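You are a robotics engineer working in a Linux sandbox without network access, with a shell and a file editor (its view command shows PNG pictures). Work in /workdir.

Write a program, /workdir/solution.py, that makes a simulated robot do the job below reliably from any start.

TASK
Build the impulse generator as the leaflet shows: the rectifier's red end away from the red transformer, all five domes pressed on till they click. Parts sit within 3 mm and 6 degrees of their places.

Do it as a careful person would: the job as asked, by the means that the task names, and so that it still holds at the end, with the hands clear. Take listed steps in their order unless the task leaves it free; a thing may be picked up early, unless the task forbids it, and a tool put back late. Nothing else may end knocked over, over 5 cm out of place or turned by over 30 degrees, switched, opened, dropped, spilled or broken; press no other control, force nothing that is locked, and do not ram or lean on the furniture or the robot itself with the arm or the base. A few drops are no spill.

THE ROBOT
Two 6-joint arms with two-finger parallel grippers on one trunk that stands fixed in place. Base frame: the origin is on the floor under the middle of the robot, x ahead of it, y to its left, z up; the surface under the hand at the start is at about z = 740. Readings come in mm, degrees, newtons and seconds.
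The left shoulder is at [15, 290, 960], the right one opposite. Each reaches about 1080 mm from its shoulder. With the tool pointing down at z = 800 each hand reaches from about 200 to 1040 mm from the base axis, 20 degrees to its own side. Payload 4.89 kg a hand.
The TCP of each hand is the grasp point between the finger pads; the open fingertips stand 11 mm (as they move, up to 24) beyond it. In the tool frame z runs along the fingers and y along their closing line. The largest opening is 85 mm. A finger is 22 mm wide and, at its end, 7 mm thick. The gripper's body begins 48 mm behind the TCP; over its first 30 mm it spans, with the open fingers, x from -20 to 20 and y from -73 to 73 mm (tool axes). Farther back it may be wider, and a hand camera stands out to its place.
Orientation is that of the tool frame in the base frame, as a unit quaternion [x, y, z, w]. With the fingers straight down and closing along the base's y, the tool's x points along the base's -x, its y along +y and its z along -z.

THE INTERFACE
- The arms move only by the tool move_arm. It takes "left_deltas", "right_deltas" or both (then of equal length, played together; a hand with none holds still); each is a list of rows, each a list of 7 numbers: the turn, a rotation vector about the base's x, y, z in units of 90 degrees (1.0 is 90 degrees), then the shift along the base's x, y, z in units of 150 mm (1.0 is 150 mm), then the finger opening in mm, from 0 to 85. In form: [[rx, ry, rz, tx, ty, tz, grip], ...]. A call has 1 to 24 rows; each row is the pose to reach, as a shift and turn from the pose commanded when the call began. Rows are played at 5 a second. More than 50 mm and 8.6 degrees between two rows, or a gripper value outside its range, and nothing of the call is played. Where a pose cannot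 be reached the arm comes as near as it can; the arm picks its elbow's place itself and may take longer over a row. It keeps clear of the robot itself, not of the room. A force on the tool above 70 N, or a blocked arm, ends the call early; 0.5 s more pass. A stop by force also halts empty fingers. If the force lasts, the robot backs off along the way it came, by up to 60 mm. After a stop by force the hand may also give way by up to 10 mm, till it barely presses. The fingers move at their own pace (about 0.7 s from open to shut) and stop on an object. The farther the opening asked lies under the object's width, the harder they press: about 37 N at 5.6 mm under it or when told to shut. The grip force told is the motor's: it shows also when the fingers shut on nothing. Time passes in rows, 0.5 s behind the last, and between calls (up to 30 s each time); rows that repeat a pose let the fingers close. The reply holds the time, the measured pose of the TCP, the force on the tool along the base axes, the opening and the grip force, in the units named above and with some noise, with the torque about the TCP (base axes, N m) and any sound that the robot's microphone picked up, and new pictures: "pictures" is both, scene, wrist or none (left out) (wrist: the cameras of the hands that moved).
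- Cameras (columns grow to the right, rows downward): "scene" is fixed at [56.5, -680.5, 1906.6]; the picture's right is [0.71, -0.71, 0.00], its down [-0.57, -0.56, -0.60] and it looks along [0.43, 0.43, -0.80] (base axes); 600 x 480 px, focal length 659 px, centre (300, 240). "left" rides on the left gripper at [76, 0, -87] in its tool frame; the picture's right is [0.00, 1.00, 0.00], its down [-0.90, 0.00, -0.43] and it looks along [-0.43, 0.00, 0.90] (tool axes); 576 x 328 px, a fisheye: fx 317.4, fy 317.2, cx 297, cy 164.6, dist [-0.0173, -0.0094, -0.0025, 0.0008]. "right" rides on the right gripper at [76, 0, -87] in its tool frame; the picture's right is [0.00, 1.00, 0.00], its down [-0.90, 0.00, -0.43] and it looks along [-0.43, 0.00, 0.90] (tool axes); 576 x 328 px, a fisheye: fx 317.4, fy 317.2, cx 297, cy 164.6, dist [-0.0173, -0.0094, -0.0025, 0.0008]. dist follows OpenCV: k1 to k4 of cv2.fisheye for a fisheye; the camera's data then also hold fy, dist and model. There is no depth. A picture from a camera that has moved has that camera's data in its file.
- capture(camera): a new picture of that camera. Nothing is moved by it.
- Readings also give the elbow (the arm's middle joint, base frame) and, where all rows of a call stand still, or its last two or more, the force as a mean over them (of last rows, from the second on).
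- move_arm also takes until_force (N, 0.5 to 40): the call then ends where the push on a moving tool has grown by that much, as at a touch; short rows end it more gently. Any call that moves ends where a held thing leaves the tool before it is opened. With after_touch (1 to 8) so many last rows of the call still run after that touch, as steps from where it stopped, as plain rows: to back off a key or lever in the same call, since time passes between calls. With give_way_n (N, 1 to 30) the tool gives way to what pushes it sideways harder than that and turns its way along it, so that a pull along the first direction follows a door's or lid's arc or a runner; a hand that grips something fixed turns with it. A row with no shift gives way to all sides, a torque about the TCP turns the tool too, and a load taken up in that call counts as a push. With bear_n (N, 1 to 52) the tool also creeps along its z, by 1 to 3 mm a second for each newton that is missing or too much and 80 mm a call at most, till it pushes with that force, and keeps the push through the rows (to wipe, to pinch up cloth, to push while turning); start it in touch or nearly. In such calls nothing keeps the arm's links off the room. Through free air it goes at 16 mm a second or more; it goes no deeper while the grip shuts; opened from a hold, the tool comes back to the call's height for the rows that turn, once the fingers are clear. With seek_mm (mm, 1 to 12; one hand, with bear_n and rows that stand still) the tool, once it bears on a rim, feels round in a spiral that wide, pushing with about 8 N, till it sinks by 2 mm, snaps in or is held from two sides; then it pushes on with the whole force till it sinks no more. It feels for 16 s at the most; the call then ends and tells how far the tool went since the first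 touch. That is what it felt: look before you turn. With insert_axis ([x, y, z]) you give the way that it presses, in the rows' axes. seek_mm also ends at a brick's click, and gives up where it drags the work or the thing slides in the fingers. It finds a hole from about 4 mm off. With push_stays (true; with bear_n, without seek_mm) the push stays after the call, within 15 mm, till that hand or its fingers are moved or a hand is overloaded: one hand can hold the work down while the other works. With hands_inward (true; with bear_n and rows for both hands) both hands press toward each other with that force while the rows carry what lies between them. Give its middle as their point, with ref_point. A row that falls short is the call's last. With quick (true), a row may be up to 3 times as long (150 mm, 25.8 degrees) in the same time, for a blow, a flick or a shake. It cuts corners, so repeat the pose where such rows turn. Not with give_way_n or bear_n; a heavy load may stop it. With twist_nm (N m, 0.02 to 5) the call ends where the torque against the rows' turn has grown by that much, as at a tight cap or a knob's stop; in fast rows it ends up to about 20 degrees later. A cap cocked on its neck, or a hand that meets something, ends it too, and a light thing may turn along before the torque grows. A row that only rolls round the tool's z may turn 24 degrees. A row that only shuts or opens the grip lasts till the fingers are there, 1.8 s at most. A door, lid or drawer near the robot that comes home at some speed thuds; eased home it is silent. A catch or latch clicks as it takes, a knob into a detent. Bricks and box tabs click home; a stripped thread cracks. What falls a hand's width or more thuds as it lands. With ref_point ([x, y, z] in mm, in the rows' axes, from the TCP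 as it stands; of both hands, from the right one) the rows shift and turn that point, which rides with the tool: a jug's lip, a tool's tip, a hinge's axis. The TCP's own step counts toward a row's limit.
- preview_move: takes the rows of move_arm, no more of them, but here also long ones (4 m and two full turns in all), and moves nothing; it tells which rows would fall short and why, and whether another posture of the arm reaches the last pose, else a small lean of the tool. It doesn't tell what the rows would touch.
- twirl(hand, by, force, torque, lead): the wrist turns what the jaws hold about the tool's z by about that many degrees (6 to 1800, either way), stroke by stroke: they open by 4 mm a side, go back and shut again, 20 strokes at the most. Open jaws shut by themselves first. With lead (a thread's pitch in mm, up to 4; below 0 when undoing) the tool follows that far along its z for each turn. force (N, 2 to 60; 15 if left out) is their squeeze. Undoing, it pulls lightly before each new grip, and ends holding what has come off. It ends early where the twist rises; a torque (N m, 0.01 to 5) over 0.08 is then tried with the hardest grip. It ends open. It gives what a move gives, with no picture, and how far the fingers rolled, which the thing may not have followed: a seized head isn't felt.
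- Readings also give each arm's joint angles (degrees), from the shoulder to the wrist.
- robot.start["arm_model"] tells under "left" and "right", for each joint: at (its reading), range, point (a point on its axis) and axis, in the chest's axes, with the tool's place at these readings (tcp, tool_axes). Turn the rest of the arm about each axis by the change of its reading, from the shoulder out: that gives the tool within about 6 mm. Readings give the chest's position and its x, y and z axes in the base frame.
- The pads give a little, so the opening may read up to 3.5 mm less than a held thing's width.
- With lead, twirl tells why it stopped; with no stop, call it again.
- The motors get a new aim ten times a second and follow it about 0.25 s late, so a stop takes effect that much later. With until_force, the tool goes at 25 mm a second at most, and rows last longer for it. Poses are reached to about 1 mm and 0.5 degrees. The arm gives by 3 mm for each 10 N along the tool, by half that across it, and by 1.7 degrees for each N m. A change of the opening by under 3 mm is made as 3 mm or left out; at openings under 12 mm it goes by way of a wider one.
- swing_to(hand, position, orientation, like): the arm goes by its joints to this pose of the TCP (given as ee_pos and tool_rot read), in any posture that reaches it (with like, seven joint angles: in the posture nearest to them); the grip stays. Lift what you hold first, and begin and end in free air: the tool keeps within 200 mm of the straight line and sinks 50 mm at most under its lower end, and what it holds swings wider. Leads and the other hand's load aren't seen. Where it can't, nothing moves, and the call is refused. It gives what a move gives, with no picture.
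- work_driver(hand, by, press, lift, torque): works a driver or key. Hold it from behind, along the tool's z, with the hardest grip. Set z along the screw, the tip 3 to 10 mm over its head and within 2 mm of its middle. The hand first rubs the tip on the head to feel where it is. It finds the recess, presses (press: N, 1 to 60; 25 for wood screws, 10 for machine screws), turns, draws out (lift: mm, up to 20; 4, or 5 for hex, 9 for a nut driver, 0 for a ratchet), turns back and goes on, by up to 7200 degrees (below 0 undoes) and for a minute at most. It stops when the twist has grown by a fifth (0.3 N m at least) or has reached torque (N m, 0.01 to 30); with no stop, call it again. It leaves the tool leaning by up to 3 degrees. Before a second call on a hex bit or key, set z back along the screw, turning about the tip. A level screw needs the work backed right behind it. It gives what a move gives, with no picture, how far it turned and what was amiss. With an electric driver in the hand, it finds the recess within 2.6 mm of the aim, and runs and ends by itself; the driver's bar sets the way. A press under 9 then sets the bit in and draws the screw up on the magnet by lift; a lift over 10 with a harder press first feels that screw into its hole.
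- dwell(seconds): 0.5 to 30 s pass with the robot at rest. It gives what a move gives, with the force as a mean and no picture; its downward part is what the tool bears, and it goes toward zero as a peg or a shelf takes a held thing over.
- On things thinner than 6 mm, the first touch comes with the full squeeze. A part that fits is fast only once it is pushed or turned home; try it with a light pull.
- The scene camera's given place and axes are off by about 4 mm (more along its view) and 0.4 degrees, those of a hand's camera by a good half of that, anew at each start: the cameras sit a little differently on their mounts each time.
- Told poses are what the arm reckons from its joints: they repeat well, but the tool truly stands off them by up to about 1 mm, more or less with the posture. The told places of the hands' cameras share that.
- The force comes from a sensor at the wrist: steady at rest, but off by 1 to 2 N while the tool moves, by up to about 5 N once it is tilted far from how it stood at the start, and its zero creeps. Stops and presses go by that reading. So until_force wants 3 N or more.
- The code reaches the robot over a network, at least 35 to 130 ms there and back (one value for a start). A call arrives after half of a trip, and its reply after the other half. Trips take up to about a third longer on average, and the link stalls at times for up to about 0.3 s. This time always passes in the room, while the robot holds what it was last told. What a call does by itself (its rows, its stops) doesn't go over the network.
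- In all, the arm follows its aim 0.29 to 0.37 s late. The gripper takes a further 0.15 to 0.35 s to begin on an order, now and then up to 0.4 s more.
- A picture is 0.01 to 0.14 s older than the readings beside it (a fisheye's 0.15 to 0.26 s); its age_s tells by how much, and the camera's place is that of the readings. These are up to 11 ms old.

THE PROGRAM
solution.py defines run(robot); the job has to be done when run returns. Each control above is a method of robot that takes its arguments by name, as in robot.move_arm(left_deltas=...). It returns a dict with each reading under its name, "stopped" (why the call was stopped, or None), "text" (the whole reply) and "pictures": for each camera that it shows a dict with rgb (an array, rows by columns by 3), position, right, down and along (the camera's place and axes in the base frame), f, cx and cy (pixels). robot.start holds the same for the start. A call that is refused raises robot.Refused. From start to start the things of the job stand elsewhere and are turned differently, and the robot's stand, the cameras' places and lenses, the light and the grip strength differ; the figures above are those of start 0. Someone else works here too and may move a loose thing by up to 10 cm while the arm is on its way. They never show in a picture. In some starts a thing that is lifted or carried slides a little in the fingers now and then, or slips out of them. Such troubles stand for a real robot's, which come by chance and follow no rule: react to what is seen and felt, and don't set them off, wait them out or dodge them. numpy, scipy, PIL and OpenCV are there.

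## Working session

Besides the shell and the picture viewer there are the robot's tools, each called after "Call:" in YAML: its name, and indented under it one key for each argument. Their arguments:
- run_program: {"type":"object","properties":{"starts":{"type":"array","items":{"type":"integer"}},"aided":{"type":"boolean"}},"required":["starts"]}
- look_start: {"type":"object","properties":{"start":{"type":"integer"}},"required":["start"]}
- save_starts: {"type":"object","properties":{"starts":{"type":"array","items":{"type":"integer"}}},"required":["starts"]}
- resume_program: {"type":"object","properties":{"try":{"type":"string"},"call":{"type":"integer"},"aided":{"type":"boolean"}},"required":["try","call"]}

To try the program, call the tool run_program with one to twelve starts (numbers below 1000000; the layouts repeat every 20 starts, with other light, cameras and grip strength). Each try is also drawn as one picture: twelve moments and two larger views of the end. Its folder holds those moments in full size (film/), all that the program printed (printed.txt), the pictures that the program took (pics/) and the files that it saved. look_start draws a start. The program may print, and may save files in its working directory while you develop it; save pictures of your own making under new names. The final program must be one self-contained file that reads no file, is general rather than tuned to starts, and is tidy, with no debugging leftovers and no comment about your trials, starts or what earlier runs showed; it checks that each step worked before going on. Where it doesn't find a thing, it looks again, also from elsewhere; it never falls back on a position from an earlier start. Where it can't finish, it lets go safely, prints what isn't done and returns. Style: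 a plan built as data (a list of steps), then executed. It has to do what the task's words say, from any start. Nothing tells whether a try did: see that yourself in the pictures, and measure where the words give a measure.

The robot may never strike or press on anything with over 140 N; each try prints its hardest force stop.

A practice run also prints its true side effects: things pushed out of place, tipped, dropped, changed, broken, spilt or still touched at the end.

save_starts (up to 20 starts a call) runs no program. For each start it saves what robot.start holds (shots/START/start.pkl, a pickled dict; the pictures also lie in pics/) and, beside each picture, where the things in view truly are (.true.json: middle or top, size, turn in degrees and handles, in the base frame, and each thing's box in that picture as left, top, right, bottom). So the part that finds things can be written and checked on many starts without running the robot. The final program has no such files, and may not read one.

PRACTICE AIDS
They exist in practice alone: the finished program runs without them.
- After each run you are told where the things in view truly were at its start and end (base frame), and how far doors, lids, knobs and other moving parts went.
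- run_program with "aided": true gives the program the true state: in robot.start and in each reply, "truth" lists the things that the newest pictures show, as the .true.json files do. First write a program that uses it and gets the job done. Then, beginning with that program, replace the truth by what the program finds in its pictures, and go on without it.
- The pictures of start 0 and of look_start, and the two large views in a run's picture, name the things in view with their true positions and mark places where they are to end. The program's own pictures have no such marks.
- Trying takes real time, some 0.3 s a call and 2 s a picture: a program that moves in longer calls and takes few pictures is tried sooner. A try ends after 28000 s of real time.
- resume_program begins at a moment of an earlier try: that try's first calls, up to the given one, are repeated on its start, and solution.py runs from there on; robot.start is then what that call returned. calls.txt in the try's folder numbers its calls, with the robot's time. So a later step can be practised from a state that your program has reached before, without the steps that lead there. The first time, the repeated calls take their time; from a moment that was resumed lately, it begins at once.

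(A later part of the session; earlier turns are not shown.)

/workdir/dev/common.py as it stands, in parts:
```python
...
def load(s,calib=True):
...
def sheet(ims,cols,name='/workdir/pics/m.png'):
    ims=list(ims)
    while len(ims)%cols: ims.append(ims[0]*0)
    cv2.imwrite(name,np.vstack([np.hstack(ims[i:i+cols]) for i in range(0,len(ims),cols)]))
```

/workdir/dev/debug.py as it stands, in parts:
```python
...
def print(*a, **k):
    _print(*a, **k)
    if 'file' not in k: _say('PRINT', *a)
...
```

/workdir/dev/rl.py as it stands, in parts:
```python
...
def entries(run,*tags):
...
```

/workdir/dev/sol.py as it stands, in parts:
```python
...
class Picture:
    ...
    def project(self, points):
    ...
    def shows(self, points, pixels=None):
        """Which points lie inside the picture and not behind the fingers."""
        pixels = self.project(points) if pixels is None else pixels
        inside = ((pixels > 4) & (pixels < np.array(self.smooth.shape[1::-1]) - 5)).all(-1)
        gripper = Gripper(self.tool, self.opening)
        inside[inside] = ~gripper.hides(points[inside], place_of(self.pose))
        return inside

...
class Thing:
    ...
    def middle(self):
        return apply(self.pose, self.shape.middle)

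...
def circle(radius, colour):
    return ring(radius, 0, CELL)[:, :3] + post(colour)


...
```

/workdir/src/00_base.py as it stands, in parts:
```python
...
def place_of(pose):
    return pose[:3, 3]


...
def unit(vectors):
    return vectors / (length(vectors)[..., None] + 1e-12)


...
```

Call:
run_program:
  starts: [119,104,107,109,110,112,114,115]
  aided: true

```text
start 119: the program ran to its end; ended at 2239 s after 746 calls; force stops 0; side effects: none; picture: runs/017_start119/film.png
truly, at the start (base frame, mm): support insulator middle [790.0, 198.0, 787.0], turned -53.0 degrees; blue capacitor middle [1003.0, 303.0, 787.0], turned 119.0 degrees; tail resistor middle [583.0, 210.0, 787.0], turned -133.0 degrees; yellow capacitor middle [874.0, 192.0, 787.0], turned 140.0 degrees; connecting cup middle [646.0, 333.0, 757.0], turned 88.0 degrees; connecting cup middle [698.0, 171.0, 757.0], turned 153.0 degrees; connecting cup middle [962.0, 185.0, 757.0], turned -86.0 degrees; connecting cup middle [596.0, -26.0, 757.0], turned -163.0 degrees; connecting cup middle [845.0, 301.0, 757.0], turned 135.0 degrees; rectifier stick middle [796.0, 1.0, 763.0], turned 9.0 degrees; green resistor middle [865.0, -116.0, 749.0], turned 79.0 degrees; spark gap tube middle [699.0, -222.0, 749.0], turned -3.0 degrees; orange resistor middle [571.0, -100.0, 749.0], turned 171.0 degrees; corona dome middle [905.0, -404.0, 752.0], turned -18.0 degrees; corona dome middle [736.0, -398.0, 752.0], turned 95.0 degrees; corona dome middle [660.0, -423.0, 752.0], turned 27.0 degrees
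truly, at the end (base frame, mm): support insulator middle [795.0, -40.0, 807.0], turned -89.0 degrees; blue capacitor middle [795.0, -145.0, 807.0], turned 90.0 degrees; tail resistor middle [690.0, -145.0, 807.0], turned 180.0 degrees; yellow capacitor middle [690.0, -40.0, 807.0], turned 91.0 degrees; connecting cup middle [666.0, 432.0, 757.0], turned 86.0 degrees; connecting cup middle [795.0, -145.0, 862.0], turned 90.0 degrees; connecting cup middle [690.0, -145.0, 862.0], turned -91.0 degrees; connecting cup middle [795.0, 65.0, 862.0], turned 180.0 degrees; connecting cup middle [795.0, -40.0, 862.0], turned 91.0 degrees; rectifier stick middle [818.0, -407.0, 749.0], turned 29.0 degrees; green resistor middle [581.0, 57.0, 749.0], turned 30.0 degrees; spark gap tube middle [581.0, -389.0, 749.0], turned 0.0 degrees; orange resistor middle [571.0, -100.0, 749.0], turned 171.0 degrees; corona dome middle [905.0, -404.0, 752.0], turned -18.0 degrees; corona dome middle [736.0, -398.0, 752.0], turned 95.0 degrees; corona dome middle [660.0, -423.0, 752.0], turned 27.0 degrees
fit the connecting cup at red: the fingers missed the connecting cup
fit the connecting cup at yellow: the fingers missed the connecting cup
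fit the connecting cup at yellow: no connecting cup is to be seen
fit the connecting cup at yellow: no connecting cup is to be seen
fit the connecting cup at yellow: the connecting cup is not where it was
fit the connecting cup at yellow: no connecting cup is to be seen
fit the connecting cup at yellow: the connecting cup cannot be gripped
fit the connecting cup at yellow: no connecting cup is to be seen
fit the connecting cup at yellow: no connecting cup is to be seen
Stopping: it was tried eight times. Not done:
  fit the connecting cup at yellow
  fit the rectifier stick at red and brown
  fit the green resistor at brown and blue
  fit the spark gap tube at blue and white
  fit the orange resistor at white and yellow
  fit the corona dome at red
  press the corona dome at red
  fit the corona dome at brown
  press the corona dome at brown
  fit the corona dome at blue
  press the corona dome at blue
  fit the corona dome at white
  press the corona dome at white
  fit the corona dome at yellow
  press the corona dome at yellow
calls 746 time 2238.9

start 104: the program ran to its end; ended at 1112 s after 497 calls; force stops 0; side effects: none; picture: runs/017_start104/film.png
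truly, at the start (base frame, mm): support insulator middle [812.0, 6.0, 787.0], turned -127.0 degrees; blue capacitor middle [672.0, 390.0, 787.0], turned 129.0 degrees; tail resistor middle [555.0, 209.0, 787.0], turned 38.0 degrees; yellow capacitor middle [576.0, 24.0, 787.0], turned 146.0 degrees; connecting cup middle [558.0, -54.0, 757.0], turned 99.0 degrees; connecting cup middle [542.0, 121.0, 757.0], turned -143.0 degrees; connecting cup middle [779.0, 223.0, 757.0], turned -13.0 degrees; connecting cup middle [563.0, 321.0, 757.0], turned 96.0 degrees; connecting cup middle [667.0, 248.0, 757.0], turned -36.0 degrees; rectifier stick middle [718.0, -160.0, 749.0], turned -8.0 degrees; green resistor middle [663.0, -326.0, 749.0], turned 178.0 degrees; spark gap tube middle [794.0, -245.0, 766.0], turned -90.0 degrees; orange resistor middle [692.0, -45.0, 763.0], turned 78.0 degrees; corona dome middle [803.0, -350.0, 752.0], turned -140.0 degrees; corona dome middle [572.0, -196.0, 752.0], turned 110.0 degrees; corona dome middle [531.0, -295.0, 752.0], turned -161.0 degrees
truly, at the end (base frame, mm): support insulator middle [745.0, 10.0, 807.0], turned -91.0 degrees; blue capacitor middle [745.0, -95.0, 807.0], turned 91.0 degrees; tail resistor middle [640.0, -95.0, 807.0], turned 0.0 degrees; yellow capacitor middle [640.0, 10.0, 807.0], turned 180.0 degrees; connecting cup middle [745.0, 10.0, 862.0], turned 90.0 degrees; connecting cup middle [745.0, -95.0, 862.0], turned 179.0 degrees; connecting cup middle [640.0, 10.0, 862.0], turned 0.0 degrees; connecting cup middle [745.0, 115.0, 862.0], turned 89.0 degrees; connecting cup middle [641.0, -95.0, 862.0], turned -90.0 degrees; rectifier stick middle [745.0, 61.0, 864.0], turned -90.0 degrees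; green resistor middle [746.0, -43.0, 864.0], turned -90.0 degrees; spark gap tube middle [694.0, -95.0, 864.0], turned -180.0 degrees; orange resistor middle [640.0, -43.0, 864.0], turned 90.0 degrees; corona dome middle [641.0, -95.0, 883.0], turned -109.0 degrees; corona dome middle [745.0, 115.0, 883.0], turned 139.0 degrees; corona dome middle [745.0, -95.0, 883.0], turned -132.0 degrees
fit the connecting cup at white: the fingers missed the connecting cup
The impulse generator is built.
calls 497 time 1111.9

start 107: the program ran to its end; ended at 957 s after 467 calls; force stops 0; side effects: none; picture: runs/017_start107/film.png
truly, at the start (base frame, mm): support insulator middle [568.0, 272.0, 787.0], turned 155.0 degrees; blue capacitor middle [768.0, 476.0, 787.0], turned -128.0 degrees; tail resistor middle [575.0, 470.0, 787.0], turned -24.0 degrees; yellow capacitor middle [480.0, 489.0, 787.0], turned -76.0 degrees; connecting cup middle [760.0, 307.0, 757.0], turned -33.0 degrees; connecting cup middle [682.0, 269.0, 757.0], turned 74.0 degrees; connecting cup middle [444.0, 52.0, 757.0], turned 177.0 degrees; connecting cup middle [410.0, 304.0, 757.0], turned 144.0 degrees; connecting cup middle [512.0, 402.0, 757.0], turned 15.0 degrees; rectifier stick middle [649.0, -122.0, 749.0], turned 175.0 degrees; green resistor middle [558.0, -291.0, 749.0], turned 144.0 degrees; spark gap tube middle [721.0, 98.0, 749.0], turned -56.0 degrees; orange resistor middle [710.0, -264.0, 749.0], turned -180.0 degrees; corona dome middle [441.0, -137.0, 752.0], turned 16.0 degrees; corona dome middle [831.0, -275.0, 752.0], turned 81.0 degrees; corona dome middle [449.0, -208.0, 752.0], turned 170.0 degrees
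truly, at the end (base frame, mm): support insulator middle [645.0, 60.0, 807.0], turned 90.0 degrees; blue capacitor middle [645.0, -45.0, 807.0], turned -179.0 degrees; tail resistor middle [540.0, -45.0, 807.0], turned -89.0 degrees; yellow capacitor middle [540.0, 60.0, 807.0], turned -90.0 degrees; connecting cup middle [540.0, 60.0, 862.0], turned -1.0 degrees; connecting cup middle [540.0, -45.0, 862.0], turned 0.0 degrees; connecting cup middle [646.0, 60.0, 862.0], turned -180.0 degrees; connecting cup middle [645.0, -45.0, 862.0], turned 90.0 degrees; connecting cup middle [645.0, 165.0, 862.0], turned 1.0 degrees; rectifier stick middle [646.0, 112.0, 864.0], turned -90.0 degrees; green resistor middle [646.0, 7.0, 864.0], turned -90.0 degrees; spark gap tube middle [592.0, -45.0, 864.0], turned -180.0 degrees; orange resistor middle [540.0, 7.0, 864.0], turned -90.0 degrees; corona dome middle [540.0, -45.0, 883.0], turned 26.0 degrees; corona dome middle [540.0, 60.0, 883.0], turned 111.0 degrees; corona dome middle [645.0, -45.0, 883.0], turned -180.0 degrees
The impulse generator is built.
calls 467 time 956.8

start 109: the program ran to its end; ended at 2248 s after 750 calls; force stops 0; side effects: none; picture: runs/017_start109/film.png
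truly, at the start (base frame, mm): support insulator middle [786.0, -138.0, 787.0], turned -105.0 degrees; blue capacitor middle [502.0, 258.0, 787.0], turned 41.0 degrees; tail resistor middle [766.0, 34.0, 787.0], turned -162.0 degrees; yellow capacitor middle [487.0, 170.0, 787.0], turned 141.0 degrees; connecting cup middle [469.0, -54.0, 757.0], turned 156.0 degrees; connecting cup middle [660.0, 102.0, 757.0], turned -161.0 degrees; connecting cup middle [469.0, 53.0, 757.0], turned -57.0 degrees; connecting cup middle [549.0, 90.0, 757.0], turned -87.0 degrees; connecting cup middle [609.0, 286.0, 757.0], turned -157.0 degrees; rectifier stick middle [715.0, -390.0, 766.0], turned -90.0 degrees; green resistor middle [713.0, -532.0, 749.0], turned -93.0 degrees; spark gap tube middle [539.0, -329.0, 749.0], turned -6.0 degrees; orange resistor middle [652.0, -237.0, 763.0], turned -104.0 degrees; corona dome middle [948.0, -486.0, 752.0], turned 22.0 degrees; corona dome middle [862.0, -378.0, 752.0], turned -39.0 degrees; corona dome middle [543.0, -459.0, 752.0], turned -56.0 degrees
truly, at the end (base frame, mm): support insulator middle [695.0, -141.0, 807.0], turned -90.0 degrees; blue capacitor middle [695.0, -245.0, 807.0], turned 1.0 degrees; tail resistor middle [590.0, -245.0, 807.0], turned -178.0 degrees; yellow capacitor middle [590.0, -140.0, 807.0], turned 89.0 degrees; connecting cup middle [590.0, -245.0, 862.0], turned 91.0 degrees; connecting cup middle [695.0, -245.0, 862.0], turned 179.0 degrees; connecting cup middle [695.0, -140.0, 862.0], turned -89.0 degrees; connecting cup middle [695.0, -35.0, 862.0], turned -88.0 degrees; connecting cup middle [477.0, 416.0, 757.0], turned 154.0 degrees; rectifier stick middle [715.0, -390.0, 766.0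], turned -90.0 degrees; green resistor middle [713.0, -532.0, 749.0], turned -93.0 degrees; spark gap tube middle [539.0, -329.0, 749.0], turned -6.0 degrees; orange resistor middle [490.0, -397.0, 749.0], turned 180.0 degrees; corona dome middle [948.0, -486.0, 752.0], turned 22.0 degrees; corona dome middle [862.0, -378.0, 752.0], turned -39.0 degrees; corona dome middle [543.0, -459.0, 752.0], turned -56.0 degrees
fit the connecting cup at red: the left arm was stopped: stopped in row 7 (left hand): the held thing left the tool; the commanded pose is now the measured one
fit the connecting cup at blue: the right arm was stopped: stopped in row 6 (right hand): the held thing left the tool; the commanded pose is now the measured one
fit the connecting cup at yellow: the fingers missed the connecting cup
fit the connecting cup at yellow: no connecting cup is to be seen
fit the connecting cup at yellow: no connecting cup is to be seen
fit the connecting cup at yellow: no connecting cup is to be seen
fit the connecting cup at yellow: no connecting cup is to be seen
fit the connecting cup at yellow: the connecting cup is not where it was
fit the connecting cup at yellow: the fingers missed the connecting cup
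fit the connecting cup at yellow: the connecting cup is not where it was
Stopping: it was tried eight times. Not done:
  fit the connecting cup at yellow
  fit the rectifier stick at red and brown
  fit the green resistor at brown and blue
  fit the spark gap tube at blue and white
  fit the orange resistor at white and yellow
  fit the corona dome at red
  press the corona dome at red
  fit the corona dome at brown
  press the corona dome at brown
  fit the corona dome at blue
  press the corona dome at blue
  fit the corona dome at white
  press the corona dome at white
  fit the corona dome at yellow
  press the corona dome at yellow
calls 750 time 2248.1

start 110: the program ran to its end; ended at 1051 s after 491 calls; force stops 0; side effects: none; picture: runs/017_start110/film.png
truly, at the start (base frame, mm): support insulator middle [786.0, 220.0, 787.0], turned 97.0 degrees; blue capacitor middle [387.0, 228.0, 787.0], turned 102.0 degrees; tail resistor middle [593.0, 360.0, 787.0], turned 58.0 degrees; yellow capacitor middle [370.0, 329.0, 787.0], turned 66.0 degrees; connecting cup middle [408.0, 125.0, 757.0], turned 97.0 degrees; connecting cup middle [613.0, 257.0, 757.0], turned -4.0 degrees; connecting cup middle [474.0, 303.0, 757.0], turned -174.0 degrees; connecting cup middle [372.0, 3.0, 757.0], turned 118.0 degrees; connecting cup middle [477.0, 233.0, 757.0], turned -84.0 degrees; rectifier stick middle [541.0, 64.0, 763.0], turned -100.0 degrees; green resistor middle [587.0, -261.0, 757.0], turned 151.0 degrees; spark gap tube middle [605.0, -44.0, 763.0], turned -154.0 degrees; orange resistor middle [354.0, -255.0, 749.0], turned -120.0 degrees; corona dome middle [656.0, -154.0, 752.0], turned -177.0 degrees; corona dome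 middle [428.0, -339.0, 752.0], turned 85.0 degrees; corona dome middle [756.0, -354.0, 752.0], turned -81.0 degrees
truly, at the end (base frame, mm): support insulator middle [595.0, 10.0, 807.0], turned 90.0 degrees; blue capacitor middle [595.0, -95.0, 807.0], turned 90.0 degrees; tail resistor middle [490.0, -95.0, 807.0], turned -1.0 degrees; yellow capacitor middle [490.0, 10.0, 807.0], turned -1.0 degrees; connecting cup middle [595.0, 10.0, 862.0], turned 92.0 degrees; connecting cup middle [490.0, 10.0, 862.0], turned 0.0 degrees; connecting cup middle [490.0, -95.0, 862.0], turned 180.0 degrees; connecting cup middle [595.0, -95.0, 862.0], turned 90.0 degrees; connecting cup middle [595.0, 115.0, 862.0], turned -91.0 degrees; rectifier stick middle [595.0, 62.0, 864.0], turned -90.0 degrees; green resistor middle [595.0, -42.0, 864.0], turned -90.0 degrees; spark gap tube middle [542.0, -96.0, 864.0], turned -180.0 degrees; orange resistor middle [491.0, -43.0, 864.0], turned -90.0 degrees; corona dome middle [490.0, 10.0, 883.0], turned 103.0 degrees; corona dome middle [595.0, 115.0, 883.0], turned 135.0 degrees; corona dome middle [490.0, -95.0, 883.0], turned -52.0 degrees
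fit the connecting cup at red: the fingers missed the connecting cup
The impulse generator is built.
calls 491 time 1050.8

start 112: the program ran to its end; ended at 2612 s after 1517 calls; force stops 0; side effects: none; picture: runs/017_start112/film.png
truly, at the start (base frame, mm): support insulator middle [783.0, 51.0, 787.0], turned 34.0 degrees; blue capacitor middle [755.0, 259.0, 787.0], turned 171.0 degrees; tail resistor middle [833.0, 298.0, 787.0], turned 64.0 degrees; yellow capacitor middle [616.0, 388.0, 787.0], turned -178.0 degrees; connecting cup middle [590.0, 274.0, 757.0], turned -96.0 degrees; connecting cup middle [499.0, 245.0, 757.0], turned -12.0 degrees; connecting cup middle [683.0, 240.0, 757.0], turned -130.0 degrees; connecting cup middle [463.0, 9.0, 757.0], turned -44.0 degrees; connecting cup middle [512.0, 141.0, 757.0], turned -172.0 degrees; rectifier stick middle [568.0, -279.0, 749.0], turned -91.0 degrees; green resistor middle [601.0, -170.0, 749.0], turned -174.0 degrees; spark gap tube middle [664.0, -68.0, 763.0], turned 61.0 degrees; orange resistor middle [640.0, 21.0, 765.0], turned 179.0 degrees; corona dome middle [579.0, -374.0, 752.0], turned 132.0 degrees; corona dome middle [735.0, -342.0, 752.0], turned -108.0 degrees; corona dome middle [443.0, -146.0, 752.0], turned -46.0 degrees
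truly, at the end (base frame, mm): support insulator middle [483.0, 324.0, 787.0], turned 29.0 degrees; blue capacitor middle [755.0, 259.0, 787.0], turned 171.0 degrees; tail resistor middle [833.0, 298.0, 787.0], turned 64.0 degrees; yellow capacitor middle [616.0, 388.0, 787.0], turned -178.0 degrees; connecting cup middle [590.0, 274.0, 757.0], turned -96.0 degrees; connecting cup middle [499.0, 245.0, 757.0], turned -12.0 degrees; connecting cup middle [683.0, 240.0, 757.0], turned -130.0 degrees; connecting cup middle [463.0, 9.0, 757.0], turned -44.0 degrees; connecting cup middle [512.0, 141.0, 757.0], turned -172.0 degrees; rectifier stick middle [568.0, -279.0, 749.0], turned -91.0 degrees; green resistor middle [661.0, -372.0, 749.0], turned 150.0 degrees; spark gap tube middle [482.0, -371.0, 749.0], turned -30.0 degrees; orange resistor middle [640.0, 22.0, 765.0], turned 179.0 degrees; corona dome middle [579.0, -374.0, 752.0], turned 132.0 degrees; corona dome middle [735.0, -342.0, 752.0], turned -108.0 degrees; corona dome middle [443.0, -146.0, 752.0], turned -46.0 degrees
fit the support insulator at brown: the support insulator does not go home
fit the support insulator at brown: the support insulator does not go home
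fit the support insulator at brown: the support insulator does not go home
fit the support insulator at brown: the support insulator does not go home
fit the support insulator at brown: the support insulator does not go home
fit the support insulator at brown: the support insulator does not go home
fit the support insulator at brown: the support insulator does not go home
fit the support insulator at brown: the support insulator does not go home
Stopping: it was tried eight times. Not done:
  fit the support insulator at brown
  fit the blue capacitor at blue
  fit the tail resistor at white
  fit the yellow capacitor at yellow
  fit the connecting cup at red
  fit the connecting cup at brown
  fit the connecting cup at blue
  fit the connecting cup at white
  fit the connecting cup at yellow
  fit the rectifier stick at red and brown
  fit the green resistor at brown and blue
  fit the spark gap tube at blue and white
  fit the orange resistor at white and yellow
  fit the corona dome at red
  press the corona dome at red
  fit the corona dome at brown
  press the corona dome at brown
  fit the corona dome at blue
  press the corona dome at blue
  fit the corona dome at white
  press the corona dome at white
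  fit the corona dome at yellow
  press the corona dome at yellow
calls 1517 time 2611.9

start 114: the program ran to its end; ended at 1716 s after 894 calls; force stops 0; side effects: none; picture: runs/017_start114/film.png
truly, at the start (base frame, mm): support insulator middle [824.0, 134.0, 787.0], turned -92.0 degrees; blue capacitor middle [825.0, 474.0, 787.0], turned 13.0 degrees; tail resistor middle [891.0, 354.0, 787.0], turned -107.0 degrees; yellow capacitor middle [770.0, 279.0, 787.0], turned 14.0 degrees; connecting cup middle [551.0, 26.0, 757.0], turned -114.0 degrees; connecting cup middle [550.0, 260.0, 757.0], turned 34.0 degrees; connecting cup middle [806.0, 375.0, 757.0], turned -141.0 degrees; connecting cup middle [683.0, 265.0, 757.0], turned 170.0 degrees; connecting cup middle [554.0, 117.0, 757.0], turned -140.0 degrees; rectifier stick middle [532.0, -334.0, 749.0], turned -55.0 degrees; green resistor middle [674.0, -33.0, 763.0], turned -87.0 degrees; spark gap tube middle [703.0, 50.0, 763.0], turned 110.0 degrees; orange resistor middle [561.0, -167.0, 749.0], turned 1.0 degrees; corona dome middle [716.0, -295.0, 752.0], turned 150.0 degrees; corona dome middle [933.0, -314.0, 752.0], turned -73.0 degrees; corona dome middle [616.0, -335.0, 752.0], turned -112.0 degrees
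truly, at the end (base frame, mm): support insulator middle [745.0, 60.0, 807.0], turned -90.0 degrees; blue capacitor middle [745.0, -45.0, 807.0], turned 0.0 degrees; tail resistor middle [640.0, -45.0, 807.0], turned -90.0 degrees; yellow capacitor middle [640.0, 60.0, 807.0], turned -1.0 degrees; connecting cup middle [745.0, 165.0, 862.0], turned -89.0 degrees; connecting cup middle [745.0, 60.0, 862.0], turned 0.0 degrees; connecting cup middle [640.0, -45.0, 862.0], turned -180.0 degrees; connecting cup middle [640.0, 60.0, 862.0], turned -179.0 degrees; connecting cup middle [745.0, -45.0, 862.0], turned -180.0 degrees; rectifier stick middle [745.0, 113.0, 864.0], turned -90.0 degrees; green resistor middle [746.0, 7.0, 864.0], turned -90.0 degrees; spark gap tube middle [694.0, -45.0, 864.0], turned -180.0 degrees; orange resistor middle [640.0, 7.0, 864.0], turned 89.0 degrees; corona dome middle [640.0, -45.0, 883.0], turned 157.0 degrees; corona dome middle [640.0, 60.0, 883.0], turned -43.0 degrees; corona dome middle [745.0, -45.0, 883.0], turned -100.0 degrees
fit the connecting cup at blue: the right arm was stopped: stopped in row 6 (right hand): the held thing left the tool; the commanded pose is now the measured one
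fit the corona dome at blue: the corona dome does not go home
fit the corona dome at blue: the corona dome does not sit as it should
fit the corona dome at white: the corona dome does not go home
The impulse generator is built.
calls 894 time 1716.4

start 115: the program ran to its end; ended at 2434 s after 1185 calls; force stops 0; side effects: none; picture: runs/017_start115/film.png
truly, at the start (base frame, mm): support insulator middle [888.0, 219.0, 787.0], turned 77.0 degrees; blue capacitor middle [870.0, 326.0, 787.0], turned 123.0 degrees; tail resistor middle [794.0, 143.0, 787.0], turned -30.0 degrees; yellow capacitor middle [573.0, 140.0, 787.0], turned 87.0 degrees; connecting cup middle [604.0, 205.0, 757.0], turned 171.0 degrees; connecting cup middle [526.0, -42.0, 757.0], turned 91.0 degrees; connecting cup middle [537.0, -107.0, 757.0], turned 154.0 degrees; connecting cup middle [694.0, 124.0, 757.0], turned -91.0 degrees; connecting cup middle [541.0, 328.0, 757.0], turned -89.0 degrees; rectifier stick middle [572.0, -211.0, 753.0], turned -33.0 degrees; green resistor middle [683.0, -100.0, 763.0], turned 70.0 degrees; spark gap tube middle [601.0, -281.0, 749.0], turned 61.0 degrees; orange resistor middle [878.0, -402.0, 749.0], turned 100.0 degrees; corona dome middle [530.0, -400.0, 752.0], turned -85.0 degrees; corona dome middle [756.0, -458.0, 752.0], turned -3.0 degrees; corona dome middle [523.0, -473.0, 752.0], turned 75.0 degrees
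truly, at the end (base frame, mm): support insulator middle [745.0, -90.0, 807.0], turned 2.0 degrees; blue capacitor middle [871.0, 277.0, 787.0], turned 123.0 degrees; tail resistor middle [794.0, 143.0, 787.0], turned -30.0 degrees; yellow capacitor middle [573.0, 140.0, 787.0], turned 87.0 degrees; connecting cup middle [604.0, 205.0, 757.0], turned 171.0 degrees; connecting cup middle [526.0, -42.0, 757.0], turned 91.0 degrees; connecting cup middle [537.0, -107.0, 757.0], turned 154.0 degrees; connecting cup middle [694.0, 124.0, 757.0], turned -91.0 degrees; connecting cup middle [541.0, 328.0, 757.0], turned -89.0 degrees; rectifier stick middle [572.0, -211.0, 753.0], turned -33.0 degrees; green resistor middle [695.0, 263.0, 749.0], turned -180.0 degrees; spark gap tube middle [601.0, -281.0, 749.0], turned 61.0 degrees; orange resistor middle [878.0, -402.0, 749.0], turned 100.0 degrees; corona dome middle [530.0, -400.0, 752.0], turned -85.0 degrees; corona dome middle [756.0, -458.0, 752.0], turned -3.0 degrees; corona dome middle [523.0, -473.0, 752.0], turned 75.0 degrees
fit the support insulator at brown: the support insulator does not go home
fit the blue capacitor at blue: the blue capacitor cannot be put down as it is held
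fit the blue capacitor at blue: the blue capacitor does not go home
fit the blue capacitor at blue: the blue capacitor does not go home
fit the blue capacitor at blue: the blue capacitor is not to be seen in the fingers
fit the blue capacitor at blue: the blue capacitor does not go home
fit the blue capacitor at blue: the blue capacitor cannot be put down as it is held
fit the blue capacitor at blue: the blue capacitor cannot be put down as it is held
fit the blue capacitor at blue: the blue capacitor is not to be seen in the fingers
Stopping: it was tried eight times. Not done:
  fit the blue capacitor at blue
  fit the tail resistor at white
  fit the yellow capacitor at yellow
  fit the connecting cup at red
  fit the connecting cup at brown
  fit the connecting cup at blue
  fit the connecting cup at white
  fit the connecting cup at yellow
  fit the rectifier stick at red and brown
  fit the green resistor at brown and blue
  fit the spark gap tube at blue and white
  fit the orange resistor at white and yellow
  fit the corona dome at red
  press the corona dome at red
  fit the corona dome at brown
  press the corona dome at brown
  fit the corona dome at blue
  press the corona dome at blue
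  fit the corona dome at white
  press the corona dome at white
  fit the corona dome at yellow
  press the corona dome at yellow
calls 1185 time 2433.5
```

```bash
cd /workdir; echo 112; head -40 runs/017_start112/log.txt | cut -c1-250; grep "stock" runs/017_start112/log.txt | head -1
```

```text
112
[0 0s] start 112 /workdir/runs/017_start112
[71 168s] stock 17/18 cpu 68 plate [645.2   9.7 754. ] [('yello', 616, 388, 787), ('blue ', 755, 259, 787), ('suppo', 784, 52, 787), ('tail ', 833, 298, 787), ('conne', 463, 9, 757), ('conne', 683, 240, 757), ('conne', 499, 245, 757), ('conne', 590, 
[71 168s] STEP fit the support insulator at brown cpu 75
[75 207s]   close green resistor [ 601.5 -169.6  749. ] moved 0.8 like 0.67 err [0.5 0.4 0. ] yaw 0.3 tilt 0.0/162
[79 217s]   picked green resistor by right [ 601.8 -170.   766.3] yaw 6 off 0 open 17.9 hold [ 0.2 -0.  17.3]
[81 222s]   hold green resistor shift [-0.2  0.4 -0.3] turn [-0. -0. -0.] like 0.44 open 17.9 err [ 0.2  0.7 -0. ] yaw 0.1 tilt 0.1/162 | before err [-0.2  0.4 -0.3] yaw 0.1 tilt 0.1/162
[85 231s]    stop text: stopped in row 10 (right hand): the force on the tool changed by as much as was asked; the commanded pose now lies on the row's line, as far along as the tool got
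[85 231s]    touch [ 0.3 -0.3 12.3] from goal, F [-0.1 -0.2  1.3] open 17.9
[86 232s]   lower green resistor -> True at [ 661.6 -371.4  766. ] yaw -30 off 0 part [ 661.7 -371.   749. ]
[93 247s]   close spark gap tube [664. -68. 763.] moved 1.3 like 0.58 err [-0. -0.  0.] yaw -0.5 tilt 0.0/0
[98 259s]   picked spark gap tube by right [660.1 -65.6 784.7] yaw 61 off 12 open 17.6 hold [ 0.2 -0.  22.2]
[101 266s]   hold spark gap tube shift [-0.3  0.4  0. ] turn [-0. -0.  0.] like 0.49 open 17.6 err [1.2 0.6 0.2] yaw -0.1 tilt 0.1/20 | before err [0.7 0.4 0.2] yaw -0.1 tilt 0.1/20
[105 275s]    touch [ 0.4  0.3 11.5] from goal, F [ 0.4 -0.4  0. ] open 17.6
[106 276s]   lower spark gap tube -> True at [ 480.5 -373.4  771. ] yaw -30 off 6 part [ 482. -371.  749.]
[112 289s]   close support insulator [782.8  51.  787. ] moved 1.2 like 0.53 err [-0.2  0.   0. ] yaw -0.8 tilt 0.0/0
[116 297s]   picked support insulator by left [783.3  51.1 815. ] yaw 0 off 0 open 37.2 hold [ 0.8  0.  75. ]
[118 301s]   hold support insulator shift [-0.1 -0.  -0.2] turn [0.  0.  0.8] like 0.77 open 37.2 err [-0.3 -0.1  0.7] yaw -1.5 tilt 0.2/0 | before err [-0.3 -0.1  0.5] yaw -0.8 tilt 0.2/0
[122 307s]    touch [ 0.1 -0.3 22.1] from goal, F [0.2 0.4 1.1] open 37.2
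[123 309s]   lower support insulator -> False at [694.9   9.7 834.8] yaw -32 off 0 part [694.5   9.9 807. ]
[125 311s]   hold support insulator shift [ 0.1 -0.1 -0.2] turn [-0.   0.  -0.6] like 0.78 open 37.2 err [-0.2 -0.3  0.4] yaw -0.5 tilt 0.1/0 | before err [-0.1 -0.3  0.2] yaw -1.1 tilt 0.1/0
[129 317s]    touch [ 0.7 -0.1 22.2] from goal, F [ 0.4 -0.3  1.2] open 37.2
[130 319s]   lower support insulator -> False at [694.9   9.7 834.6] yaw -36 off 0 part [694.5  10.  807. ]
[132 321s]   hold support insulator shift [ 0.   0.1 -0.2] turn [ 0.  -0.   0.1] like 0.76 open 37.2 err [-0.5  0.4 -0. ] yaw -1.2 tilt 0.1/0 | before err [-0.5  0.3 -0.2] yaw -1.1 tilt 0.1/0
[136 327s]    touch [ 0.1 -0.2 25.2] from goal, F [-0.1 -0.5  1.3] open 37.2
[137 329s]   lower support insulator -> False at [695.    9.7 834.4] yaw -29 off 0 part [694.5  10.  807. ]
[139 331s]   hold support insulator shift [ 0.  -0.1 -0.1] turn [-0.  0. -0.] like 0.76 open 37.2 err [0.3 0.6 0.9] yaw -0.7 tilt 0.2/0 | before err [0.4 0.7 0.8] yaw -0.7 tilt 0.2/0
[143 337s]    touch [ 1.  -0.3 22.6] from goal, F [ 0.2 -0.5  0. ] open 37.2
[144 339s]   lower support insulator -> False at [694.1   9.8 834.3] yaw -33 off 0 part [693.5  10.  807. ]
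[146 340s]   hold support insulator shift [ 0.   0.4 -0.1] turn [0. 0. 0.] like 0.77 open 37.2 err [-0.1  0.8  0.8] yaw -1.2 tilt 0.2/1 | before err [-0.3  0.5  0.7] yaw -1.2 tilt 0.2/1
[150 347s]    touch [ 0.4 -0.5 22.5] from goal, F [-0.3 -0.2  1.2] open 37.2
[151 348s]   lower support insulator -> False at [696.1   9.6 834.2] yaw -33 off 0 part [695.8  10.1 807. ]
[153 350s]   hold support insulator shift [-0.1 -0.2 -0.1] turn [-0.  -0.  -0.3] like 0.76 open 37.2 err [0.3 0.4 1.1] yaw -1.0 tilt 0.4/1 | before err [0.3 0.6 1. ] yaw -1.2 tilt 0.4/1
[157 356s]    touch [ 0.  -0.7 25.6] from goal, F [-0.5 -0.2 -1.3] open 37.2
[158 358s]   lower support insulator -> False at [695.   10.5 834.1] yaw -33 off 0 part [694.7  10.8 807. ]
[160 360s]   hold support insulator shift [-0.1 -0.1 -0. ] turn [-0.   0.  -0.1] like 0.76 open 37.2 err [ 0.4 -0.3  1.2] yaw -0.8 tilt 0.1/1 | before err [ 0.4 -0.2  1.2] yaw -1.0 tilt 0.1/1
[164 366s]    touch [ 1.   0.3 22.4] from goal, F [ 0.5 -0.8  1.2] open 37.2
[165 368s]   lower support insulator -> False at [694.9   8.6 834.1] yaw -33 off 0 part [694.6   8.7 807. ]
[167 370s]   hold support insulator shift [-0.1  0.1  0.1] turn [0.  0.  0.5] like 0.76 open 37.2 err [-0.3 -0.2  0.7] yaw -1.3 tilt 0.1/1 | before err [-0.5 -0.3  0.7] yaw -0.8 tilt 0.1/1
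[171 376s]    touch [ 0.6 -0.2 26. ] from goal, F [ 1.2 -0.7  0.6] open 37.2
[172 378s]   lower support insulator -> False at [694.6   9.8 834.1] yaw -39 off 0 part [694.5  10.  807. ]
[71 168s] stock 17/18 cpu 68 plate [645.2   9.7 754. ] [('yello', 616, 388, 787), ('blue ', 755, 259, 787), ('suppo', 784, 52, 787), ('tail ', 833, 298, 787), ('conne', 463, 9, 757), ('conne', 683, 240, 757), ('conne', 499, 245, 757), ('conne', 590, 274, 757), ('conne', 512, 141, 757), ('recti', 568, -279, 749), ('green', 602, -170, 749), ('spark', 664, -68, 762), ('coron', 442, -146, 752), ('coron', 734, -343, 752), ('coron', 509, -229, 752), ('coron', 578, -376, 752), ('coron', 504, -298, 752)]
```

```bash
cd /workdir && echo 115; head -36 runs/017_start115/log.txt | cut -c1-250
```

```text
115
[0 0s] start 115 /workdir/runs/017_start115
[50 116s] stock 18/18 cpu 43 plate [694.8 -90.3 754. ] [('yello', 579, 145, 787), ('blue ', 877, 331, 787), ('suppo', 896, 224, 787), ('tail ', 802, 147, 787), ('conne', 536, -107, 757), ('recti', 571, -211, 752), ('green', 683, -99, 763), ('orang', 
[50 116s] STEP fit the support insulator at brown cpu 50
[54 154s]   close green resistor [689.4 -97.5 767.7] moved 8.6 like 0.48 err [6.4 2.5 4.7] yaw -1.2 tilt 0.2/0
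[59 167s]   picked green resistor by left [689.6 -97.9 787.6] yaw -111 off 0 open 16.4 hold [ 0.3  0.  19.9]
[62 174s]   hold green resistor shift [0. 0. 0.] turn [-0.  0. -0.] like 0.00 open 16.4 err [-3.2 -0.2  4.4] yaw -0.3 tilt 0.1/25 | before err [-3.2 -0.2  4.4] yaw -0.3 tilt 0.1/25
[66 183s]    stop text: stopped in row 9 (left hand): the force on the tool changed by as much as was asked; the commanded pose now lies on the row's line, as far along as the tool got
[66 183s]    touch [-0.1  0.  16.6] from goal, F [-0.6 -0.2  0.5] open 16.4
[67 184s]   lower green resistor -> True at [692.2 264.3 768.9] yaw 0 off 0 part [691.9 264.3 749. ]
[72 192s]   close support insulator [896.7 221.6 787. ] moved 2.2 like 0.51 err [8.7 2.6 0. ] yaw -2.4 tilt 0.0/0
[76 200s]   picked support insulator by left [896.6 221.7 814.7] yaw -10 off 0 open 38.0 hold [-0.1  0.  74.7]
[78 205s]   hold support insulator shift [-0.6  0.6 -0. ] turn [-0.  -0.  -0.2] like 0.26 open 38.0 err [9.2 1.9 0. ] yaw -1.9 tilt 0.0/0 | before err [ 8.7  1.2 -0. ] yaw -2.0 tilt 0.0/0
[82 211s]    touch [ 0.4 -0.4 27. ] from goal, F [-0.6  0.   0.4] open 38.0
[83 212s]   lower support insulator -> False at [743.4 -91.  834.7] yaw 5 off 0 part [744.1 -90.3 807. ]
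[85 214s]   hold support insulator shift [-0.4  0.7 -0. ] turn [-0.  -0.  -0.7] like 0.36 open 38.0 err [ 8.8  2.2 -0.3] yaw -1.2 tilt 0.1/0 | before err [ 8.5  1.4 -0.3] yaw -2.0 tilt 0.1/0
[89 220s]    touch [ 0.4 -0.5 27. ] from goal, F [-0.6 -0.2  1.3] open 38.0
[90 222s]   lower support insulator -> False at [742.9 -91.5 834.7] yaw 1 off 0 part [744.  -90.1 807. ]
[92 224s]   hold support insulator shift [-0.3  1.2  0. ] turn [ 0. -0.  0.] like 0.52 open 38.0 err [ 9.4  3.3 -0.5] yaw -1.2 tilt 0.0/0 | before err [ 9.2  2.  -0.5] yaw -1.2 tilt 0.0/0
[96 230s]    touch [ 0.5 -0.  27.1] from goal, F [ 0.1 -0.7  0.6] open 38.0
[97 232s]   lower support insulator -> False at [743.1 -93.8 834.7] yaw 8 off 0 part [744.2 -91.  807. ]
[99 233s]   hold support insulator shift [ 0.2  1.1 -0. ] turn [-0.   0.  -1.1] like 0.72 open 38.0 err [ 8.7  4.6 -0.4] yaw 0.5 tilt 0.1/0 | before err [ 9.   3.5 -0.5] yaw -0.6 tilt 0.1/0
[103 239s]    touch [ 0.1  0.1 26.9] from goal, F [-0.5 -0.1  0.3] open 38.0
[104 241s]   lower support insulator -> False at [741.8 -94.4 834.7] yaw 4 off 0 part [742.9 -90.6 807. ]
[106 242s]   hold support insulator shift [ 0.3  0.2 -0.1] turn [0.  0.  0.2] like 0.71 open 38.0 err [9.3 4.2 0.1] yaw -0.3 tilt 0.1/0 | before err [9.6 4.1 0.1] yaw -0.1 tilt 0.1/0
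[110 248s]    touch [-0.3  0.4 27. ] from goal, F [-0.5 -0.2  0.7] open 38.0
[111 250s]   lower support insulator -> False at [744.7 -94.6 834.6] yaw 4 off 0 part [745.5 -90.6 807. ]
[113 252s]   hold support insulator shift [ 0.1  0.1 -0. ] turn [-0. -0. -0.] like 0.71 open 38.0 err [8.3 5.2 0.2] yaw 0.2 tilt 0.4/0 | before err [8.4 5.1 0.2] yaw 0.2 tilt 0.4/0
[117 258s]    touch [ 0.3 -0.3 27. ] from goal, F [-0.8  0.   0.9] open 38.0
[118 259s]   lower support insulator -> False at [744.  -94.  834.6] yaw 4 off 0 part [744.7 -90.  807. ]
[120 261s]   hold support insulator shift [ 0.1 -0.2 -0. ] turn [0. 0. 0.] like 0.71 open 38.0 err [9.4 4.5 0.3] yaw 0.2 tilt 0.2/0 | before err [9.5 4.7 0.3] yaw 0.2 tilt 0.2/0
[124 267s]    touch [ 0.1 -0.6 27.3] from goal, F [-0.3 -0.3 -0.2] open 38.0
[125 268s]   lower support insulator -> False at [744.  -96.3 834.5] yaw 4 off 0 part [744.6 -92.4 807. ]
[127 270s]   hold support insulator shift [ 0.   0.2 -0. ] turn [-0.  0. -0.] like 0.72 open 38.0 err [ 8.6  4.2 -0.4] yaw 0.2 tilt 0.5/0 | before err [ 8.6  4.  -0.4] yaw 0.2 tilt 0.5/0
[131 276s]    touch [-0.5 -0.1 27. ] from goal, F [-0.5  0.   1.6] open 38.0
[132 278s]   lower support insulator -> False at [743.6 -95.2 834.5] yaw -3 off 0 part [744.7 -91.3 807. ]
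[134 280s]   hold support insulator shift [-0.  -0.1  0. ] turn [-0. -0. -0.] like 0.71 open 38.0 err [ 9.1  4.2 -0. ] yaw -0.3 tilt 0.2/0 | before err [ 9.1  4.3 -0. ] yaw -0.3 tilt 0.2/0
```

```bash
cd /workdir && for s in 119 109; do echo $s; sed -n '/STEP fit the connecting cup at yellow/,$p' runs/017_start$s/log.txt | grep -v "sits False" | sed -E "s/\('(gree|spar|oran|rect|coro)[^)]*\),? ?//g" | cut -c1-200 | head -24; done; python - <<'E'
import pickle,sys
sys.path.insert(0,'/workdir/dev')
from common import *
for s in (119,109):
    L=[x for x in pickle.load(open(f'/workdir/runs/017_start{s}/log.pkl','rb')) if x['tag']=='stock']
    print(s,L[0]['table'].tolist(), place_of(L[0]['fixed']['plate']).round())
E
cat dev/rl.py
```

```text
119
[270 630s] STEP fit the connecting cup at yellow cpu 196
[274 639s]   close connecting cup [695.4  64.5 765.1] moved 5.2 like 0.35 err [-99.6  -0.5 -96.9] yaw -18.4 tilt 155.6/0
[279 651s] PRINT fit the connecting cup at yellow: the fingers missed the connecting cup
[352 868s] stock 9/10 cpu 284 plate [745.2 -40.1 754. ] []
[352 868s] PRINT fit the connecting cup at yellow: no connecting cup is to be seen
[418 1100s] stock 9/10 cpu 298 plate [745.2 -40.1 754. ] []
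[418 1100s] PRINT fit the connecting cup at yellow: no connecting cup is to be seen
[452 1217s] stock 10/10 cpu 130 plate [745.2 -40.1 754. ] [('conne', 691, 69, 770)]
[456 1254s]   close connecting cup [691.2  68.5 769.5] moved 0.0 like 0.24 err [-103.8    3.5  -92.5] yaw -34.0 tilt 151.3/0
[456 1254s] PRINT fit the connecting cup at yellow: the connecting cup is not where it was
[526 1463s] stock 9/10 cpu 291 plate [745.2 -40.1 754. ] []
[526 1463s] PRINT fit the connecting cup at yellow: no connecting cup is to be seen
[599 1711s] stock 10/10 cpu 278 plate [745.2 -40.1 754. ] [('conne', 798, 8, 772)]
[599 1711s]   no grip for connecting cup
[599 1711s]   no grip for connecting cup
[599 1711s] PRINT fit the connecting cup at yellow: the connecting cup cannot be gripped
[673 1965s] stock 9/10 cpu 289 plate [745.2 -40.1 754. ] []
[673 1965s] PRINT fit the connecting cup at yellow: no connecting cup is to be seen
[743 2203s] stock 9/10 cpu 292 plate [745.2 -40.1 754. ] []
[743 2203s] PRINT fit the connecting cup at yellow: no connecting cup is to be seen
[743 2203s] PRINT Stopping: it was tried eight times. Not done: fit the connecting cup at yellow fit the rectifier stick at red and brown fit the green resistor at brown and blue fit the spark gap tub
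[746 2239s] END cpu 2074
109
[311 806s] STEP fit the connecting cup at yellow cpu 517
[316 818s]   close connecting cup [592.6 -62.8 764.5] moved 9.2 like 0.37 err [-102.4  -27.8  -97.5] yaw -6.7 tilt 163.0/0
[321 831s] PRINT fit the connecting cup at yellow: the fingers missed the connecting cup
[387 1025s] stock 9/10 cpu 306 plate [ 644.3 -139.9  754. ] []
[387 1025s] PRINT fit the connecting cup at yellow: no connecting cup is to be seen
[455 1251s] stock 9/10 cpu 286 plate [ 644.3 -139.9  754. ] []
[455 1251s] PRINT fit the connecting cup at yellow: no connecting cup is to be seen
[525 1484s] stock 9/10 cpu 279 plate [ 644.3 -139.9  754. ] []
[525 1484s] PRINT fit the connecting cup at yellow: no connecting cup is to be seen
[591 1708s] stock 9/10 cpu 283 plate [ 644.3 -139.9  754. ] []
[591 1708s] PRINT fit the connecting cup at yellow: no connecting cup is to be seen
[626 1824s] stock 10/10 cpu 141 plate [ 644.3 -139.9  754. ] [('conne', 592, -33, 769)]
[631 1867s]   close connecting cup [592.3 -33.3 769.2] moved 0.0 like 0.28 err [-102.7    1.7  -92.8] yaw -33.2 tilt 153.8/0
[631 1867s] PRINT fit the connecting cup at yellow: the connecting cup is not where it was
[697 2058s] stock 10/10 cpu 310 plate [ 644.3 -139.9  754. ] [('conne', 592, -23, 769)]
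[702 2100s]   close connecting cup [590.4 -23.6 772.4] moved 5.2 like 0.36 err [-104.6   11.4  -89.6] yaw 0.8 tilt 161.3/0
[707 2113s] PRINT fit the connecting cup at yellow: the fingers missed the connecting cup
[742 2198s] stock 10/10 cpu 143 plate [ 644.3 -139.9  754. ] [('conne', 593, -33, 769)]
[747 2241s]   close connecting cup [592.9 -33.2 768.8] moved 0.0 like 0.22 err [-102.1    1.8  -93.2] yaw -29.1 tilt 154.5/0
[747 2241s] PRINT fit the connecting cup at yellow: the connecting cup is not where it was
[747 2241s] PRINT Stopping: it was tried eight times. Not done: fit the connecting cup at yellow fit the rectifier stick at red and brown fit the green resistor at brown and blue fit the spark gap tub
[750 2248s] END cpu 2281
119 [[531.0, -472.0], [1107.0, 383.0]] [745. -40. 754.]
109 [[429.0, -565.0], [1107.0, 287.0]] [ 644. -140.  754.]
from common import *
def files(run):
    caps=[int(l.split()[0]) for l in open(f'/workdir/runs/{run}/calls.txt') if l.split()[-1]=='capture']
    fs=sorted((f for f in glob.glob(f'/workdir/runs/{run}/pics/*.png') if '/000_' not in f),key=lambda f:int(os.path.basename(f).split('_')[0]))
    return dict(zip(caps,fs))
def entries(run,*tags):
    F=files(run)
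    for e in pickle.load(open(f'/workdir/runs/{run}/log.pkl','rb')):
        if tags and e['tag'] not in tags: continue
        ps=[]
        for p in e['pics']:
            c=Camera(); c.mount=p['mount']; c.gains=p['gains']
            ps.append(Picture(dict(p['data'],rgb=np.ascontiguousarray(cv2.imread(F[p['n']])[...,::-1])),c,p['tool'],p['opening']))
        e['pics']=ps; e['run']=run; yield e
def runs(*pats): return [os.path.basename(os.path.dirname(f)) for p in pats for f in sorted(glob.glob(f'/workdir/runs/{p}*/log.pkl'))]
def truth_of(e,name,pose,tol=15):
    c=[t for t in e['truth'] if t['name']==name]; m=apply(pose,SHAPES[name].middle)
    t=min(c,key=lambda t:length(m-t['centre'])) if c else None
    return t if t and length(m-t['centre'])<tol else None
```

```bash
cd /workdir && mkdir -p pics && ls runs/017_start109 runs/017_start109/film | head -30; cat > dev/topv.py <<'E'
from rl import *
def topview(pics,h=0,sc=1.0):
    xs=np.arange(1110,240,-1/sc); ys=np.arange(700,-700,-1/sc); P=np.stack(np.meshgrid(xs,ys,[740+h],indexing='ij'),-1)[:,:,0].reshape(-1,3)
    out=np.zeros((len(P),3),np.float32); w=np.zeros(len(P))
    for p in pics:
        st=unit(place_of(p.pose)-P)[:,2]; idx=np.flatnonzero(st>np.maximum(w,.55)); u=p.project(P[idx]); ok=p.shows(P[idx],u); idx=idx[ok]; u=u[ok]
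        out[idx]=p.data['rgb'][np.rint(u[:,1]).astype(int),np.rint(u[:,0]).astype(int)]; w[idx]=st[idx]
    return np.ascontiguousarray(out.reshape(len(xs),len(ys),3)[...,::-1].astype(np.uint8))
if __name__=='__main__':
    ims=[]
    for a in sys.argv[1:]:
        run,k=a.split(':'); e=list(entries(run,'stock'))[int(k)]; im=topview(e['pics'][:12],10,.8)
        q=lambda x,y:(int((700-y)*.8),int((1110-x)*.8))
        cv2.rectangle(im,q(*e['table'][0]),q(*e['table'][1]),(0,255,255),1)
        for n,p in e['loose']: cv2.circle(im,q(*Thing(n,p).middle[:2]),2,(255,0,255),-1)
        ims.append(im)
    sheet(ims,1)
E
cd dev && python topv.py 017_start109:4 017_start119:2
```

```text
runs/017_start109:
calls.txt
film
film.png
log.pkl
log.txt
ov_0047_close.jpg
ov_0054_hold.jpg
ov_0064_close.jpg
ov_0070_hold.jpg
ov_0078_sits.jpg
ov_0080_close.jpg
ov_0087_hold.jpg
ov_0095_sits.jpg
ov_0097_close.jpg
ov_0103_hold.jpg
ov_0111_sits.jpg
ov_0113_close.jpg
ov_0119_hold.jpg
ov_0127_sits.jpg
ov_0130_close.jpg
ov_0166_sits.jpg
ov_0204_close.jpg
ov_0210_hold.jpg
ov_0218_sits.jpg
ov_0221_close.jpg
ov_0227_hold.jpg
ov_0235_sits.jpg
ov_0237_close.jpg
ov_0273_sits.jpg
```

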